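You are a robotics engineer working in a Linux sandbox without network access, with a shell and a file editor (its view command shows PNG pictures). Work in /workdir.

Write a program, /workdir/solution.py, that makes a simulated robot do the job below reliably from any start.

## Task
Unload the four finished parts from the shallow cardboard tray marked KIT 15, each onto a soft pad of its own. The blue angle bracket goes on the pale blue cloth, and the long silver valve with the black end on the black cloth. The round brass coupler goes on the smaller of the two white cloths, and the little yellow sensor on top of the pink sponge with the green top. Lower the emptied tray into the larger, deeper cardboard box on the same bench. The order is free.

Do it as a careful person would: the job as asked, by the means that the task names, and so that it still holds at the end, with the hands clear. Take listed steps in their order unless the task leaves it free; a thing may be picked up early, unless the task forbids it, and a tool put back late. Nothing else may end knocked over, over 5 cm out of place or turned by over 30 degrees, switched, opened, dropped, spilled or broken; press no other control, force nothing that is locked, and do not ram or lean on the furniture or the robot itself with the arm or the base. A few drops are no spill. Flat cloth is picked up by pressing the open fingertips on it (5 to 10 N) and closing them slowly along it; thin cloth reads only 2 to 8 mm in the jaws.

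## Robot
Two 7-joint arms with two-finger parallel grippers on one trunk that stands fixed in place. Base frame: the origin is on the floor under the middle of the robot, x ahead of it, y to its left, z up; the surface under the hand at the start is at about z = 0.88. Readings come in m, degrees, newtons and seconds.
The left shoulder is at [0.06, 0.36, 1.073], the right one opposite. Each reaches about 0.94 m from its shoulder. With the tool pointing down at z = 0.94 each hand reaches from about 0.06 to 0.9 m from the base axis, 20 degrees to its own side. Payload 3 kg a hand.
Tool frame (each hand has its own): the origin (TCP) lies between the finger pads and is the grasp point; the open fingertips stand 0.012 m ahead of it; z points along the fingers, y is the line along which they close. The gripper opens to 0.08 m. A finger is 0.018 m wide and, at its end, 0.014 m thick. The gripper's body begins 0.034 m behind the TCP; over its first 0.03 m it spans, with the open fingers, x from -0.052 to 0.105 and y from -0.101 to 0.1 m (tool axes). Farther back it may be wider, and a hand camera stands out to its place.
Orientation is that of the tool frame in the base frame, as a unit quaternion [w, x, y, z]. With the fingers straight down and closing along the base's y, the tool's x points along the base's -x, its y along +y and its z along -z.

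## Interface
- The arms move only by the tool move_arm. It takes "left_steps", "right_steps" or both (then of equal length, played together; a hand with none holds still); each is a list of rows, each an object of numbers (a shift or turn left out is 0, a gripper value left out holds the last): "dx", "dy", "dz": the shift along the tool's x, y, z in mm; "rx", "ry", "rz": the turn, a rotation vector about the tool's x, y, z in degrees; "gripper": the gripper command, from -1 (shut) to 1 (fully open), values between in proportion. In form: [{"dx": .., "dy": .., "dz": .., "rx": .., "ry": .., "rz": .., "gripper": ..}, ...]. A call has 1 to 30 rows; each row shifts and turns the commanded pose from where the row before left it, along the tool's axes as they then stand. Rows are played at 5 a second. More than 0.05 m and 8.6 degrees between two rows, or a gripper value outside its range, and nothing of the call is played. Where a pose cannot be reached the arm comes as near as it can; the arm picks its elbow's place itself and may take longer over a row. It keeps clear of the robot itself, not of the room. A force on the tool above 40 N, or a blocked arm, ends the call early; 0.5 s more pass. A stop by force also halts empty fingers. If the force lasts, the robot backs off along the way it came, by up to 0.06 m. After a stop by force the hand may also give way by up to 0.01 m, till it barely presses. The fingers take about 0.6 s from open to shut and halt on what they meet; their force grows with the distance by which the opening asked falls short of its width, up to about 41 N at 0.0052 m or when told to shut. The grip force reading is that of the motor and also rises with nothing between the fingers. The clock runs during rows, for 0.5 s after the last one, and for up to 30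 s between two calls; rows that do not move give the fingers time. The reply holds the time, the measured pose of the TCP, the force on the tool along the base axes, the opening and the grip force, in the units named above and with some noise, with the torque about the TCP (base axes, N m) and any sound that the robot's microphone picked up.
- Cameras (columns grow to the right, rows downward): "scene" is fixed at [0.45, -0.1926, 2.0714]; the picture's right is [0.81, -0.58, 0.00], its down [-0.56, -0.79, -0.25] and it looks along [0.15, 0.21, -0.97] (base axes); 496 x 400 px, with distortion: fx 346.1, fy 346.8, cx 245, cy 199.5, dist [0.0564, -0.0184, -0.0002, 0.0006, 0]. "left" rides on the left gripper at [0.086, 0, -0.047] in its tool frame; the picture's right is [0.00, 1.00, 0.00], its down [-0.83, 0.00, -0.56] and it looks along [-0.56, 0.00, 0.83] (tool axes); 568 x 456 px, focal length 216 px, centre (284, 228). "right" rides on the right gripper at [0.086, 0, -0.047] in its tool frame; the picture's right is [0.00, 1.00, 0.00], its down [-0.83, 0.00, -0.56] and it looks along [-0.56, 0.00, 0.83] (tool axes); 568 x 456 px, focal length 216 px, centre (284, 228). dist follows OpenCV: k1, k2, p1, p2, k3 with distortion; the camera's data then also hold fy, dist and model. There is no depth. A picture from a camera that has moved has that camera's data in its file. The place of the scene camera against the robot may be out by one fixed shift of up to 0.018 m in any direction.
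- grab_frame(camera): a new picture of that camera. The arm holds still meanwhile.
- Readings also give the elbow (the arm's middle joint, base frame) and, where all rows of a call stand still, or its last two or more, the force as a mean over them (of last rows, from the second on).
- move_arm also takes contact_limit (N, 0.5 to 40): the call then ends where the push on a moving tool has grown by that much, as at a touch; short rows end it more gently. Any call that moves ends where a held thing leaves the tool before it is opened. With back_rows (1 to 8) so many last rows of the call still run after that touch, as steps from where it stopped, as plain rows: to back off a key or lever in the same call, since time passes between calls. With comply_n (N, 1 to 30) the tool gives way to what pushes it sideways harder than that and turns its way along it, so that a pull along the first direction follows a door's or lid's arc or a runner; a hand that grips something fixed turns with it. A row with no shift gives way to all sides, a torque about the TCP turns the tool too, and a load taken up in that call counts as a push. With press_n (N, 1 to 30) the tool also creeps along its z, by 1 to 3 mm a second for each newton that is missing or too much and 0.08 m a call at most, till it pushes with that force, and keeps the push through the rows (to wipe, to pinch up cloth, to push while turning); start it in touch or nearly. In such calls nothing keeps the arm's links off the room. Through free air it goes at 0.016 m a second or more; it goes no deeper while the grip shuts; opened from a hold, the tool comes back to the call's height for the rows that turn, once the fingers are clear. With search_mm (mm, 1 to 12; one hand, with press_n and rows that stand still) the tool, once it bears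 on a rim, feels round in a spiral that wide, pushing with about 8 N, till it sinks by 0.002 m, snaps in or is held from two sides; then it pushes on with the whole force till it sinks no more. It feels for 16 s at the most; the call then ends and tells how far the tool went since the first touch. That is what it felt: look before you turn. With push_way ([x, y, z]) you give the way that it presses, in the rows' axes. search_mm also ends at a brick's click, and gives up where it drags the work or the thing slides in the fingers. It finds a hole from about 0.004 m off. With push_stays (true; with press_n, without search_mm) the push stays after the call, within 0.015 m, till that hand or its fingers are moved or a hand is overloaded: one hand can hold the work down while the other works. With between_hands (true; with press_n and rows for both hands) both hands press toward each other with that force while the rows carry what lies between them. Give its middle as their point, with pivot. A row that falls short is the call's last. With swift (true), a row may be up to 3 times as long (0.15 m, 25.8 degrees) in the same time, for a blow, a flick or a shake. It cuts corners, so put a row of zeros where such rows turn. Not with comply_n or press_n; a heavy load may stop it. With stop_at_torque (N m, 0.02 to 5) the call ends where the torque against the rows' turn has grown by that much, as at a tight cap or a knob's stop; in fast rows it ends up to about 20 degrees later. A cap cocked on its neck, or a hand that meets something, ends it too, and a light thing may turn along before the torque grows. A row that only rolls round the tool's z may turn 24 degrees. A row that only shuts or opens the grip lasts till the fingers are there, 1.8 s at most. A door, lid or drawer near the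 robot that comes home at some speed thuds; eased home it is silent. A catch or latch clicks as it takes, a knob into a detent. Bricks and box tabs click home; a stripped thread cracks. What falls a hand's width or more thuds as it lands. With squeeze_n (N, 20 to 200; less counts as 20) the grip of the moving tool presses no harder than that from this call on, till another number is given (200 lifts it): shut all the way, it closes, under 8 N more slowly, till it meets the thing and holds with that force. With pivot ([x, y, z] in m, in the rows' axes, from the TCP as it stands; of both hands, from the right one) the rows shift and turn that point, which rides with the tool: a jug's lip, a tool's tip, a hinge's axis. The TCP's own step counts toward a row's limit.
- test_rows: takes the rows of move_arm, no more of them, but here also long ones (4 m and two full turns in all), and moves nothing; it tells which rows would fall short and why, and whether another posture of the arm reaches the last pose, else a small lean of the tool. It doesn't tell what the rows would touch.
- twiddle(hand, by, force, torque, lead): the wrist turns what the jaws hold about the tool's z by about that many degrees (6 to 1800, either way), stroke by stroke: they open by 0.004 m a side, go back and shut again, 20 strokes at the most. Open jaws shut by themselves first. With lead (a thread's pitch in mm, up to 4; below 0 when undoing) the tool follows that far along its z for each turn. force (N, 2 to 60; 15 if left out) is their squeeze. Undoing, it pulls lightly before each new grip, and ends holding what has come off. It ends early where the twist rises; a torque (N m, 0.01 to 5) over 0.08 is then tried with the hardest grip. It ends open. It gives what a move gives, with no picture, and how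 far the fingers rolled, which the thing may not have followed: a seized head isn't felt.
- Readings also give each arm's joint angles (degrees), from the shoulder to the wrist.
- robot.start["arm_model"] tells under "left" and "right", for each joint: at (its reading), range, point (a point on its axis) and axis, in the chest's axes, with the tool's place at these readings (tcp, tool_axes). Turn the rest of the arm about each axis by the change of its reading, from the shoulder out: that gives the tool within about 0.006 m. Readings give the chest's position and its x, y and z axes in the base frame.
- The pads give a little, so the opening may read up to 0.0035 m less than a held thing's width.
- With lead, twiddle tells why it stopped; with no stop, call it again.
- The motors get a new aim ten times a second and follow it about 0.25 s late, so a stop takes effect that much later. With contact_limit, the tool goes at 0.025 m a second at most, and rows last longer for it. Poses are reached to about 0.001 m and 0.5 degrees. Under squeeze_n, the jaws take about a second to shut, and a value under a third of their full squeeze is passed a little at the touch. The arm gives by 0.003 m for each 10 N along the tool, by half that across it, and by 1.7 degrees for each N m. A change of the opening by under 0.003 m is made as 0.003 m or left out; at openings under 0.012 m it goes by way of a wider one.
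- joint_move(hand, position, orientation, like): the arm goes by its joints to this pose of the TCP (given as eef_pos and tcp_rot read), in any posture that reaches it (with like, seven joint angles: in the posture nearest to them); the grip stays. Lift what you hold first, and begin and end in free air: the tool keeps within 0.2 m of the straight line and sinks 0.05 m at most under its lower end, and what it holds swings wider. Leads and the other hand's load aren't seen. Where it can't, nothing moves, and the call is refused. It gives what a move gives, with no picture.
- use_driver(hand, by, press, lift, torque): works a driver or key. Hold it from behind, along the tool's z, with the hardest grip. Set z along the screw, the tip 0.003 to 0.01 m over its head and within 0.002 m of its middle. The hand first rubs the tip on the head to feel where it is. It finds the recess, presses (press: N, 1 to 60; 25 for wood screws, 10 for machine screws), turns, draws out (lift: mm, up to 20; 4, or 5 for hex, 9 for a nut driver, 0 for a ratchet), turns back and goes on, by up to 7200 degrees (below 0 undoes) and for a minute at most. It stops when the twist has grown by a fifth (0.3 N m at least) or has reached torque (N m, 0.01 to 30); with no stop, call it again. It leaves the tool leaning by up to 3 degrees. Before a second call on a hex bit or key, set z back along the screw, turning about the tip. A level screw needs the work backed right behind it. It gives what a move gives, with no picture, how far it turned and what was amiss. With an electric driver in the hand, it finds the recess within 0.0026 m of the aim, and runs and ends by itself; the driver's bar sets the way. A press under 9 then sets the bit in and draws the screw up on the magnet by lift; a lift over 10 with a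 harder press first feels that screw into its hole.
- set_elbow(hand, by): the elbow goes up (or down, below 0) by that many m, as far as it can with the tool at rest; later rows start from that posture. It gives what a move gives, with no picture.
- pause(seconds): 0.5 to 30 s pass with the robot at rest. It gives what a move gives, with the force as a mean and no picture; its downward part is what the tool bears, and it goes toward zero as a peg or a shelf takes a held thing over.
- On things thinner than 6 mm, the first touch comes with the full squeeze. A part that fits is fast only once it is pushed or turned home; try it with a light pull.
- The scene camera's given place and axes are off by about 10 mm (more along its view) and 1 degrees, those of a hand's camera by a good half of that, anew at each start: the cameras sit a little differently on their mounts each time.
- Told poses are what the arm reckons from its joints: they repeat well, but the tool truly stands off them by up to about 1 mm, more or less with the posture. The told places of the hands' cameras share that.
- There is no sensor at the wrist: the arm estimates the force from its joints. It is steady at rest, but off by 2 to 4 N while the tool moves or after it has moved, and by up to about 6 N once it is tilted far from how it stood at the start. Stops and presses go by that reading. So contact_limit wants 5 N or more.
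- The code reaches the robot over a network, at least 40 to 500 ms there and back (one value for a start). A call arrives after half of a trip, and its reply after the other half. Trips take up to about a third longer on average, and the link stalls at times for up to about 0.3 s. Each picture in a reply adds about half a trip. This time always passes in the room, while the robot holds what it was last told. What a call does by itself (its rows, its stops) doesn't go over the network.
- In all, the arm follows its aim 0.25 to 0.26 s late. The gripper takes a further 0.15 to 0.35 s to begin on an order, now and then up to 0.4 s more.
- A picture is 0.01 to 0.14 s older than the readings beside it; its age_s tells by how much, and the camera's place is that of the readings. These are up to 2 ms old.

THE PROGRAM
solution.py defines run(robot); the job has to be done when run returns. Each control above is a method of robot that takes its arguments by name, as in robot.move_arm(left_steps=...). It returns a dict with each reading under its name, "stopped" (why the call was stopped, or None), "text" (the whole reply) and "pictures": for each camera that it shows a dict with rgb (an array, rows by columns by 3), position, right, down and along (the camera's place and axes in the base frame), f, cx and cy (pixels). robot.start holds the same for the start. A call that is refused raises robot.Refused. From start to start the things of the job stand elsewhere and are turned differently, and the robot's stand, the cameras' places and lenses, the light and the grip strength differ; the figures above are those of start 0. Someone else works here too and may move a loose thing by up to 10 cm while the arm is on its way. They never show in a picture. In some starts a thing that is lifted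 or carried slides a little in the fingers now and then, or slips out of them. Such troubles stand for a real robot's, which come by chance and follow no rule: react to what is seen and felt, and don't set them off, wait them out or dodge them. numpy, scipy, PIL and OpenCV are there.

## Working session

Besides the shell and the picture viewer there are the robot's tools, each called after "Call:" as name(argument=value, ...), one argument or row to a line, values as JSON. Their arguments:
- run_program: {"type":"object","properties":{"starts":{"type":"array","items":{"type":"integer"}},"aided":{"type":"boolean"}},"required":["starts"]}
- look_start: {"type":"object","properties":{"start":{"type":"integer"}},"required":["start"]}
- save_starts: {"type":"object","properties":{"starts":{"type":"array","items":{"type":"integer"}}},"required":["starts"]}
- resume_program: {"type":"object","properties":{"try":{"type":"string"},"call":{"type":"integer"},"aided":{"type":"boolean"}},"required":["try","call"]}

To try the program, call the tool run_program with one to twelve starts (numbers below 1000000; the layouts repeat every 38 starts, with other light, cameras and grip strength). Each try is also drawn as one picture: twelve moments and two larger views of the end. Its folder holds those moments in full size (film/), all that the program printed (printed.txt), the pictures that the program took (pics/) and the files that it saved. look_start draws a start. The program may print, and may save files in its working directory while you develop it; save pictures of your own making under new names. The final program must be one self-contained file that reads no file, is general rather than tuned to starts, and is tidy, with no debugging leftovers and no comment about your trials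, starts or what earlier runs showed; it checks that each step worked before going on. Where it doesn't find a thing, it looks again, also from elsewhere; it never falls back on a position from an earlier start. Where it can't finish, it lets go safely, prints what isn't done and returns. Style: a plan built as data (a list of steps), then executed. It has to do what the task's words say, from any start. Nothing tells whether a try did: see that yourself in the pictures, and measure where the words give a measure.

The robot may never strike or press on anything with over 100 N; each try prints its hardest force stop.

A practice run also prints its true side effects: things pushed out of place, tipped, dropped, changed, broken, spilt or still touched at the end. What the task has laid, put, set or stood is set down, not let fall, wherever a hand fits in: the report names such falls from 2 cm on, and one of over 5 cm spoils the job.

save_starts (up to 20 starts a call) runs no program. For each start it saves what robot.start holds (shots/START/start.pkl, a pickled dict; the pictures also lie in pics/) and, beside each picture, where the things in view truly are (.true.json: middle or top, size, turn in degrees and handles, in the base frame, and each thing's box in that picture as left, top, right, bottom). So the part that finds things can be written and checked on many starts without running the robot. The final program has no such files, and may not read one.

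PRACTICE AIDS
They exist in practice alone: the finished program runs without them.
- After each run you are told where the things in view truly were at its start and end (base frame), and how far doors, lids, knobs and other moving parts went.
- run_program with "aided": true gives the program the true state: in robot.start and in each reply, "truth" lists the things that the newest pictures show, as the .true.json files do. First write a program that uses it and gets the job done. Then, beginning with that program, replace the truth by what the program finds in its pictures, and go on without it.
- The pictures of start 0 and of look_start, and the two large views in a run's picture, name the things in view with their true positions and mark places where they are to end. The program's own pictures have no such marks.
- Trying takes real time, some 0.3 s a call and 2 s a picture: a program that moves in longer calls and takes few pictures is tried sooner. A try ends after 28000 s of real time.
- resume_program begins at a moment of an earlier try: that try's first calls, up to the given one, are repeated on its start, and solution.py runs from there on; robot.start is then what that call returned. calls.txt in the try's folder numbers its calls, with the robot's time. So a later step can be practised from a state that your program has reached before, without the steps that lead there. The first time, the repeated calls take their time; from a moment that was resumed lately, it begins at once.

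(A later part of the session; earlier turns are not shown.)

View /workdir/tmp/m0.png

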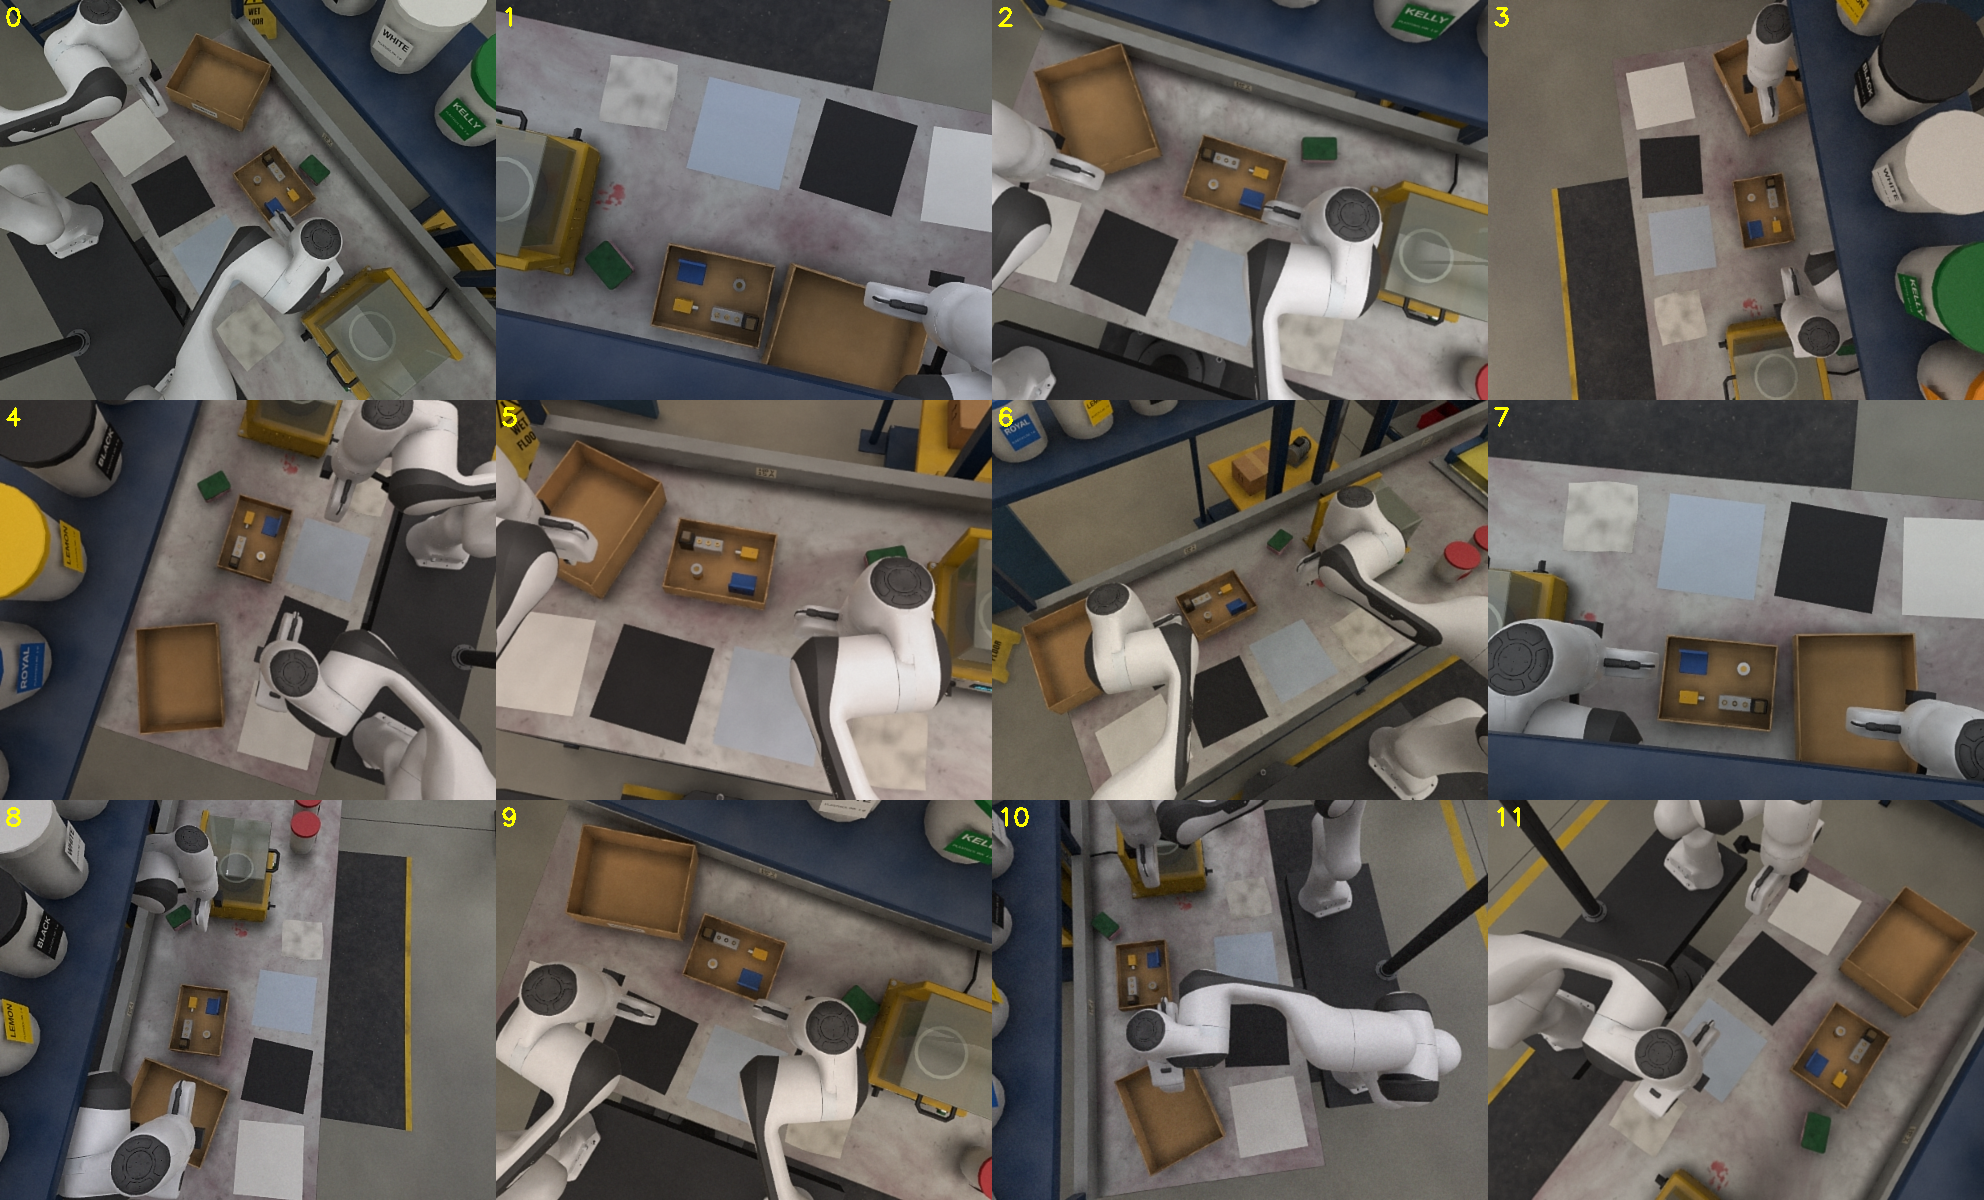

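View /workdir/tmp/m12.png

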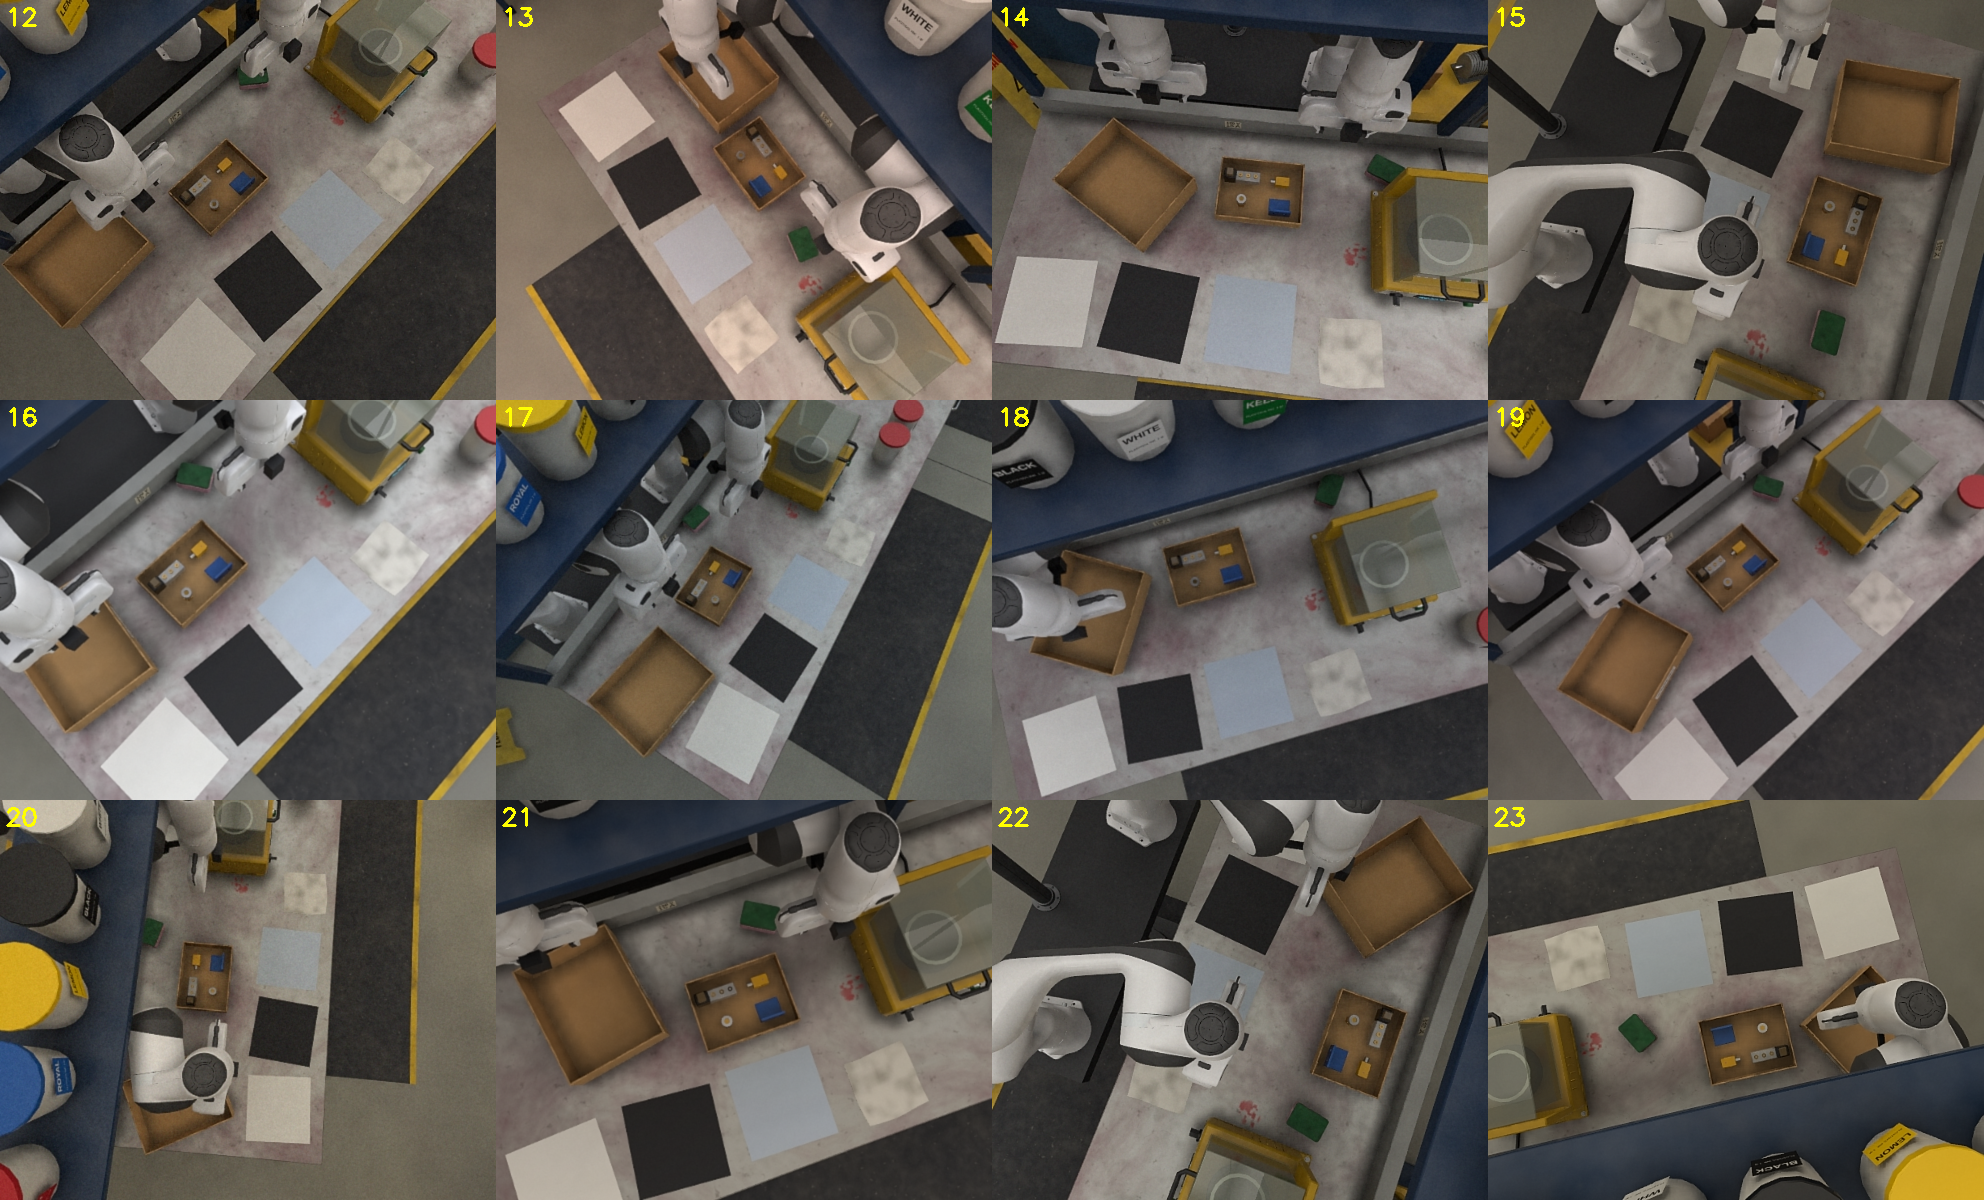

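```bash
cd /workdir; cat > tmp/mont2.py <<'E'
import pickle, numpy as np, cv2, sys
def load(s): return pickle.load(open(f'/workdir/shots/{s}/start.pkl','rb'))
ims=[]
for s in [1,3,17,20,22,23]:
  for c in ['right','left']:
        im=load(s)['pictures'][c]['rgb'][:,:,::-1].copy()
        cv2.putText(im,f'{s} {c}',(5,445),0,0.8,(0,255,255),2)
        ims.append(im)
cv2.imwrite(f'/workdir/tmp/h.png',np.vstack([np.hstack(ims[i:i+4]) for i in range(0,len(ims),4)]))
E
python3 tmp/mont2.py
```

```text
(no output)
```

View /workdir/tmp/h.png

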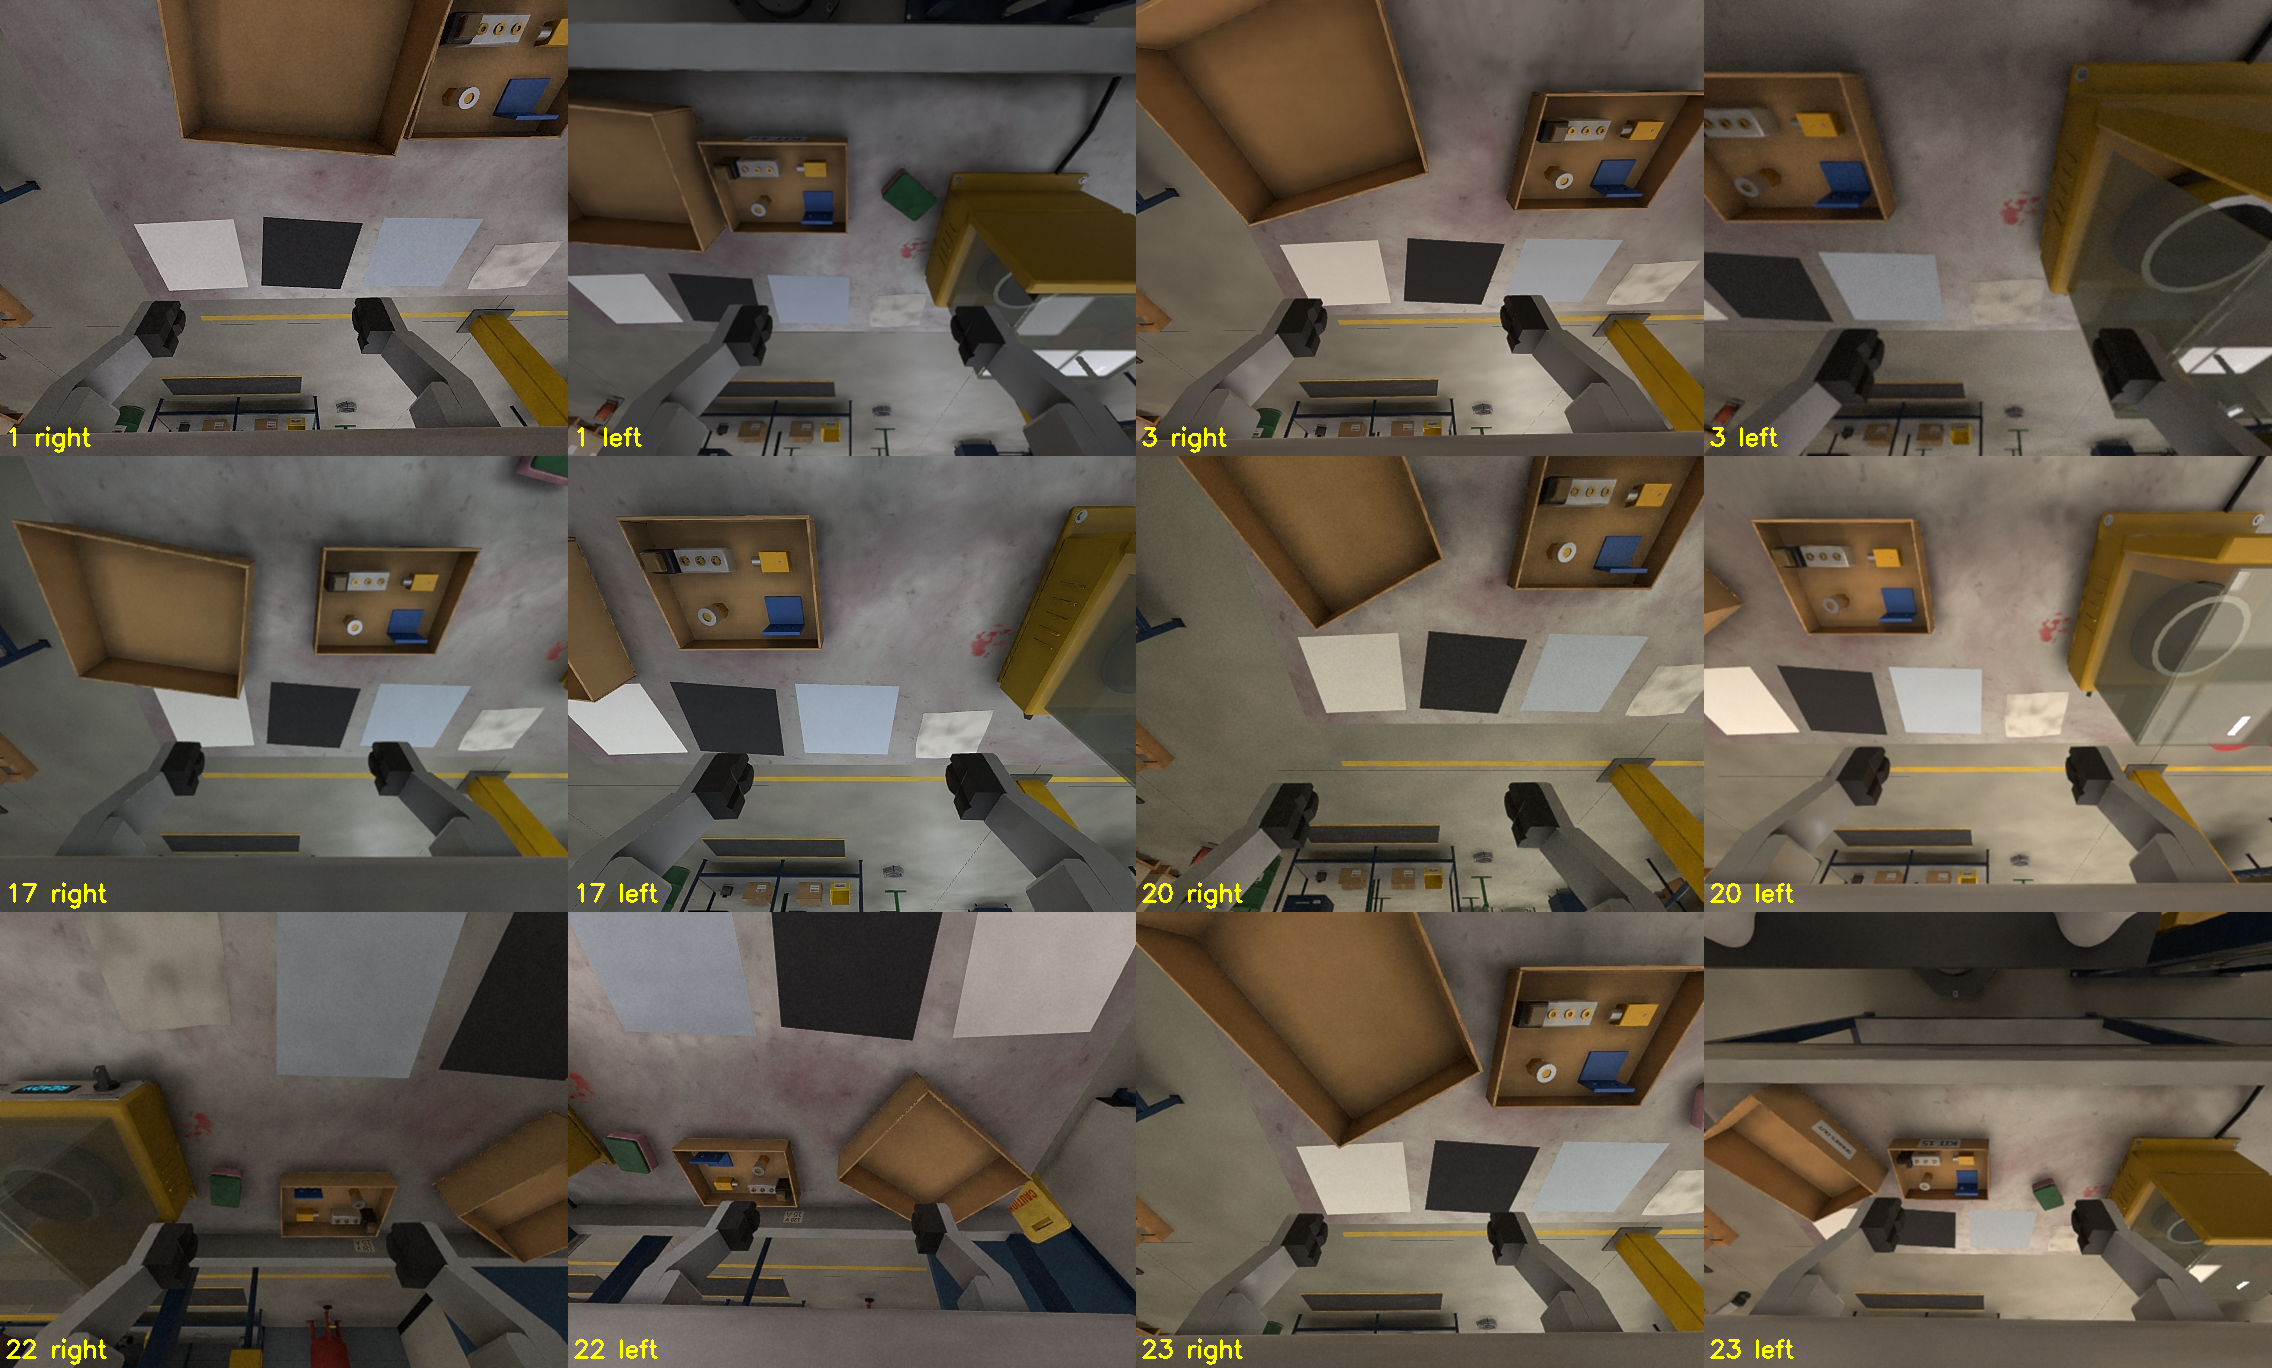

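```bash
cd /workdir; mkdir -p dev; cat > dev/base.py <<'E'
import numpy as np, cv2, pickle, time
from scipy.spatial.transform import Rotation as Rot
DOWN=np.diag([-1.,1,-1])
def q2R(q): return Rot.from_quat([q[1],q[2],q[3],q[0]]).as_matrix()
def R2q(R):
    q=Rot.from_matrix(R).as_quat(); return [float(q[3]),float(q[0]),float(q[1]),float(q[2])]
def ori(yaw=0,pitch=0,roll=0):
    return Rot.from_euler('z',yaw,degrees=True).as_matrix()@DOWN@Rot.from_euler('yx',[pitch,roll],degrees=True).as_matrix()
class Bot:
    def __init__(s,robot):
        s.r=robot; s.last=robot.start; s.log=[]
        s.cmd={h:(np.array(s.last[h+'_eef_pos']),q2R(s.last[h+'_tcp_rot'])) for h in('left','right')}
    def rows(s,h,p,R,step=0.04,ang=7):
        p0,R0=s.cmd[h]; p=np.array(p,float)
        rv=Rot.from_matrix(R0.T@R).as_rotvec()
        n=max(1,int(np.ceil(max(np.linalg.norm(p-p0)/step,np.degrees(np.linalg.norm(rv))/ang))))
        out=[];Rc=R0
        for i in range(n):
            d=Rc.T@(p-p0)/n*1000; r=np.degrees(rv/n)
            out.append(dict(dx=float(d[0]),dy=float(d[1]),dz=float(d[2]),rx=float(r[0]),ry=float(r[1]),rz=float(r[2])))
            Rc=Rc@Rot.from_rotvec(rv/n).as_matrix()
        return out
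    def go(s,h,p,R,step=0.04,ang=7,**k):
        rows=s.rows(h,p,R,step,ang)
        for i in range(0,len(rows),30):
            t=time.time()
            s.last=s.r.move_arm(**{h+'_steps':rows[i:i+30]},**k)
            print('go',h,np.round(p,3),s.last[h+'_eef_pos'],s.last['stopped'],s.last['time_s'],s.last[h+'_wrist_force'],s.last[h+'_opening'],s.last[h+'_joint angles'],round(time.time()-t,1),list(s.last.get('pictures',{})))
            if s.last['stopped']: break
        s.cmd[h]=(np.array(s.last[h+'_eef_pos']),q2R(s.last[h+'_tcp_rot']))
        return s.last
    def grip(s,h,g,n=3,**k):
        s.last=s.r.move_arm(**{h+'_steps':[dict(gripper=g)]*n},**k)
        print('grip',h,g,s.last[h+'_opening'],s.last[h+'_gripper_force'],s.last['time_s'])
    def pic(s,c):
        t=time.time()
        r=s.r.grab_frame(camera=c); s.log.append({k:v for k,v in r.items()})
        print('pic',c,round(time.time()-t,1))
        return r
    def save(s): pickle.dump(s.log,open('log.pkl','wb'))
E
cat dev/base.py > solution.py; cat >> solution.py <<'E'
def run(robot):
    b=Bot(robot)
    T={t['name']:t for t in robot.start['truth']}
    c=np.array(T['kit box']['centre'])
    print(dir(robot))
    r=b.go('right',[0.55,-0.2,1.2],ori()); print(r['text']); print(r.keys())
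    r=b.pic('right'); print(r['text']); print(r.keys())
    r=robot.test_rows(right_steps=b.rows('right',[0.95,-0.2,0.93],ori())); print(r)
    r=robot.test_rows(right_steps=b.rows('right',[0.65,-0.2,0.93],ori())); print(r)
    b.go('left',[0.45,0.45,1.2],ori())
    for yaw,pitch,z,off in [(0,0,1.1,0),(0,0,1.0,0),(0,0,1.0,0.06),(0,20,1.0,0.02),(60,0,1.0,0.02),(120,0,1.0,0.02),(-60,0,1.0,0.02),(-100,0,1.0,0.02)]:
        R=ori(yaw,pitch)
        if yaw==-60: b.go('right',[c[0],c[1],1.05],ori(0))
        b.go('right',np.array([c[0],c[1],z])+R[:,0]*off*[1,1,0],R); b.pic('right')
    b.go('right',[0.55,-0.1,1.15],ori())
    for g in (0,-1,1):
        b.grip('right',g); b.pic('right')
    b.pic('scene')
    b.go('right',[0.5,-0.1,1.2],ori(-70,-10)); b.pic('right')
    b.go('right',[0.7,-0.1,1.2],ori(-90,-10)); b.pic('right')
    b.go('right',[0.7,-0.1,1.05],ori(-90,-10)); b.pic('right')
    b.go('right',[0.55,-0.1,1.2],ori(0,-45)); b.pic('right')
    b.go('right',[0.55,0.0,1.05],ori(0,-45)); b.pic('right')
    b.go('left',[0.55,0.35,1.1],ori(-90,-20)); b.pic('left')
    b.save()
E
```

```text
(no output)
```

Call:
run_program(
  starts=[0],
  aided=true,
)

```text
start 0: the program ran to its end; ended at 56 s after 42 calls; force stops 0; side effects: none; picture: runs/003_start0/film.png
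truly, at the start (base frame, m): angle bracket middle [0.663, -0.037, 0.906], turned 90.0 degrees; test square middle [0.4, -0.06, 0.88], its own corners [[0.293, 0.053, 0.88], [0.287, -0.166, 0.88], [0.507, -0.173, 0.88], [0.513, 0.047, 0.88]], 100% lying open; solenoid valve middle [0.741, 0.078, 0.904], turned 90.0 degrees; test square middle [0.4, 0.21, 0.88], its own corners [[0.3, 0.33, 0.88], [0.28, 0.111, 0.88], [0.499, 0.091, 0.88], [0.519, 0.31, 0.88]], 100% lying open; air coupler middle [0.666, 0.073, 0.903], turned 90.0 degrees; shop rag middle [0.357, -0.318, 0.881], its own corners [[0.442, -0.394, 0.881], [0.433, -0.237, 0.881], [0.276, -0.243, 0.881], [0.285, -0.4, 0.881]], 100% lying open; proximity sensor middle [0.738, -0.032, 0.895], turned 90.0 degrees; scouring sponge middle [0.854, -0.009, 0.896]; kit box middle [0.7, 0.022, 0.902], turned 90.0 degrees; shipping box middle [0.769, 0.451, 0.925], turned -61.0 degrees; mixer hood middle [0.61, -0.5, 1.083], turned to -0.0 degrees (shut 0.0, open 80.0); ink mixer speed dial middle [0.496, -0.415, 0.936], turned to -0.0 degrees (shut 0.0, open 60.0); mixer turntable middle [0.64, -0.5, 0.992], turned to 0.0 degrees (shut 0.0, open 360.0); test square middle [0.4, 0.48, 0.88], its own corners [[0.285, 0.585, 0.88], [0.295, 0.365, 0.88], [0.515, 0.375, 0.88], [0.505, 0.595, 0.88]], 100% lying open
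truly, at the end (base frame, m): angle bracket middle [0.663, -0.037, 0.906], turned 90.0 degrees; test square middle [0.4, -0.06, 0.88], its own corners [[0.293, 0.053, 0.88], [0.287, -0.166, 0.88], [0.507, -0.173, 0.88], [0.513, 0.047, 0.88]], 100% lying open; solenoid valve middle [0.741, 0.078, 0.904], turned 90.0 degrees; test square middle [0.4, 0.21, 0.88], its own corners [[0.3, 0.33, 0.88], [0.28, 0.111, 0.88], [0.499, 0.091, 0.88], [0.519, 0.31, 0.88]], 100% lying open; air coupler middle [0.666, 0.073, 0.903], turned 90.0 degrees; shop rag middle [0.357, -0.318, 0.881], its own corners [[0.442, -0.394, 0.881], [0.433, -0.237, 0.881], [0.276, -0.243, 0.881], [0.285, -0.4, 0.881]], 100% lying open; proximity sensor middle [0.738, -0.032, 0.895], turned 90.0 degrees; scouring sponge middle [0.854, -0.009, 0.896]; kit box middle [0.7, 0.022, 0.902], turned 90.0 degrees; shipping box middle [0.769, 0.451, 0.925], turned -61.0 degrees; test square middle [0.4, 0.48, 0.88], its own corners [[0.285, 0.585, 0.88], [0.295, 0.365, 0.88], [0.515, 0.375, 0.88], [0.505, 0.595, 0.88]], 100% lying open; ink mixer speed dial middle [0.496, -0.415, 0.936], turned to -0.0 degrees (shut 0.0, open 60.0)
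truly, parts that move: mixer hood turns from 0 (shut) to 80 (open) degrees: -0 at the start, -0 to -0 on the way, -0 at the end; ink mixer speed dial turns from 0 (shut) to 60 (open) degrees: -0 at the start, -0 to -0 on the way, -0 at the end; mixer turntable turns from 0 (shut) to 360 (open) degrees: 0 at the start, 0 to 0 on the way, 0 at the end
0, -0.4, -1.1] 0.0801 [24.9, 41.2, 10.8, 54.2, -7.2, 85.2, 33.7] 6.0 []
pic right 2.2
go right [0.7   0.022 1.   ] [0.6993, 0.0217, 1.0003] None 8.1 [0.7, 0.6, -0.2] 0.0801 [23.8, 40.6, 10.5, 69.7, -7.3, 70.2, 34.2] 7.0 []
pic right 1.7
go right [0.64  0.022 1.   ] [0.639, 0.0214, 0.9998] None 9.4 [-0.3, 0.2, -0.3] 0.0801 [24.0, 29.8, 11.6, 87.7, -6.3, 63.3, 36.9] 3.2 []
pic right 1.8
go right [0.681 0.022 1.   ] [0.6803, 0.0215, 1.0006] None 12.8 [0.2, -0.4, -3.2] 0.0801 [31.1, 63.8, -9.1, 26.4, 17.6, 107.3, 28.6] 10.3 []
pic right 2.4
go right [0.69  0.005 1.   ] [0.6918, 0.0057, 0.9994] None 15.5 [2.0, -1.9, 0.1] 0.0801 [27.3, 37.3, 3.9, 74.8, -2.6, 68.4, -28.8] 7.4 []
pic right 1.8
go right [0.71  0.005 1.   ] [0.7091, 0.0044, 1.0006] None 18.2 [0.5, -1.9, 2.1] 0.0801 [20.0, 41.0, 13.8, 69.6, -9.3, 70.3, -86.6] 8.3 []
pic right 2.3
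go right [0.7   0.022 1.05 ] [0.7002, 0.0223, 1.0493] None 22.6 [2.6, -2.2, 0.8] 0.0801 [33.3, 39.8, -3.9, 63.3, 2.5, 77.0, 30.2] 14.0 []
go right [0.69  0.039 1.   ] [0.6905, 0.0393, 0.9997] None 25.1 [-0.4, -1.1, -0.9] 0.0801 [40.5, 41.6, -12.2, 68.4, 8.5, 71.0, 88.4] 5.6 []
pic right 2.1
go right [0.703 0.042 1.   ] [0.704, 0.0407, 0.9999] None 28.0 [1.3, -0.8, -0.7] 0.0801 [55.8, 51.2, -41.6, 61.9, 32.0, 77.3, 118.7] 6.7 []
pic right 1.7
go right [ 0.55 -0.1   1.15] [0.5499, -0.0986, 1.1503] None 32.6 [2.4, -2.4, -0.2] 0.0801 [65.9, -1.7, -37.4, 108.4, -1.1, 72.6, 29.1] 14.5 []
grip right 0 0.0399 0.2 34.2
pic right 2.0
grip right -1 0.0 32.1 36.3
pic right 1.7
grip right 1 0.0801 0.1 38.4
pic right 2.0
pic scene 2.2
go right [ 0.5 -0.1  1.2] [0.5008, -0.1003, 1.1995] None 41.8 [1.2, 1.0, 1.0] 0.0801 [67.3, -9.0, -30.7, 108.0, -13.9, 83.1, 109.0] 9.9 []
pic right 2.1
go right [ 0.7 -0.1  1.2] [0.6994, -0.1001, 1.1997] None 44.5 [1.8, -0.6, -1.5] 0.0801 [43.7, 36.7, -34.5, 51.3, 10.5, 99.7, 105.8] 6.5 []
pic right 2.5
go right [ 0.7  -0.1   1.05] [0.7001, -0.1005, 1.0503] None 46.3 [2.6, -0.3, -0.2] 0.0801 [51.7, 34.3, -36.9, 79.5, 10.5, 75.6, 106.4] 4.6 []
pic right 1.5
go right [ 0.55 -0.1   1.2 ] [0.5495, -0.0999, 1.2001] None 50.1 [1.9, -1.1, -1.4] 0.0801 [71.2, -22.7, -35.4, 130.7, -60.0, 42.5, 70.9] 8.4 []
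pic right 2.3
go right [0.55 0.   1.05] [0.5495, 0.0, 1.0505] None 52.1 [1.1, -1.7, 0.2] 0.0801 [70.4, 2.6, -32.7, 128.1, -65.5, 26.9, 92.7] 4.5 []
pic right 1.6
go left [0.55 0.35 1.1 ] [0.5506, 0.3499, 1.0993] None 55.8 [1.0, -0.1, 0.5] 0.0801 [21.0, -11.1, -25.1, 126.6, 16.6, 65.7, -100.9] 11.9 []
pic left 2.3
```

```bash
cd /workdir; ls runs/003_start0 runs/003_start0/pics | head -30; head -c 5000 runs/003_start0/printed.txt | cut -c1-700 | grep -v "^left_\|^right_"; python3 - <<'E'
import pickle,cv2,numpy as np
L=pickle.load(open('/workdir/runs/003_start0/log.pkl','rb'))
ims=[list(r['pictures'].values())[0]['rgb'][:,:,::-1] for r in L]
ims=[cv2.resize(i,(568,456)) for i in ims]
cv2.imwrite('/workdir/tmp/a.png',np.vstack([np.hstack(ims[i:i+3]) for i in (1,4,7)]))
cv2.imwrite('/workdir/tmp/b.png',np.vstack([np.hstack(ims[i:i+3]) for i in (10,13,16)]))
E
```

```text
runs/003_start0:
calls.txt
film
film.png
log.pkl
pics
printed.txt
solution.py

runs/003_start0/pics:
000_left.json
000_left.png
000_right.json
000_right.png
000_scene.json
000_scene.png
002_right.json
002_right.png
008_right.json
008_right.png
010_right.json
010_right.png
012_right.json
012_right.png
015_right.json
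015_right.png
017_right.json
017_right.png
020_right.json
020_right.png
['Refused', '__class__', '__delattr__', '__dict__', '__dir__', '__doc__', '__eq__', '__firstlineno__', '__format__', '__ge__', '__getattr__', '__getattribute__', '__getstate__', '__gt__', '__hash__', '__init__', '__init_subclass__', '__le__', '__lt__', '__module__', '__ne__', '__new__', '__reduce__', '__reduce_ex__', '__repr__', '__setattr__', '__sizeof__', '__static_attributes__', '__str__', '__subclasshook__', '__weakref__', '_answer', '_n', 'start']
go right [ 0.55 -0.2   1.2 ] [0.5498, -0.2, 1.1999] None 1.6 [-0.2, -0.3, -0.8] 0.0801 [11.8, -8.7, 5.8, 109.5, 0.9, 79.1, 17.4] 3.3 []
time_s: 1.6
right joints allow a turn about the tool's z of: [100.0, -230.0]
chest position: [-0.0, -0.0003, 1.073]
chest axes: [[1.0, 0.0, 0.0], [0.0, 1.0, 0.0], [0.0, 0.0, 1.0]]
dict_keys(['stopped', 'text', 'time_s', 'left_eef_pos', 'left_tcp_rot', 'left_wrist_force', 'left_torque', 'left_opening', 'left_gripper_force', 'left_joint angles', 'left_elbow', 'right_eef_pos', 'right_tcp_rot', 'right_wrist_force', 'right_torque', 'right_opening', 'right_gripper_force', 'right_joint angles', 'right_elbow', "right joints allow a turn about the tool's z of", 'chest position', 'chest axes', 'truth', 'pictures'])
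pic right 1.1
taken
dict_keys(['stopped', 'text', 'taken', 'truth', 'pictures'])
{'stopped': None, 'text': 'right hand would fall short: row 10, 11, 12, 13 (row 10: the arm is stretched; short by 0.025 m and 0.0 degrees; no clear posture reaches the last pose from here)', 'right hand would fall short': 'row 10, 11, 12, 13 (row 10: the arm is stretched; short by 0.025 m and 0.0 degrees; no clear posture reaches the last pose from here)', 'truth': [{'name': 'angle bracket', 'centre': [0.663, -0.037, 0.906], 'size': [0.06, 0.05, 0.045], 'yaw': 90.0, 'tilt': 0, 'foot_top_z': [0.884, 0.929]}, {'name': 'test square', 'centre': [0.4, -0.06, 0.88], 'corners': [[0.287, -0.166, 0.88], [0.507, -0.173, 0.88], [0.513, 0.047, 0.88], [0.293, 0.053, 0.88]], 'top_z': 0.88, 'own_corners':
```

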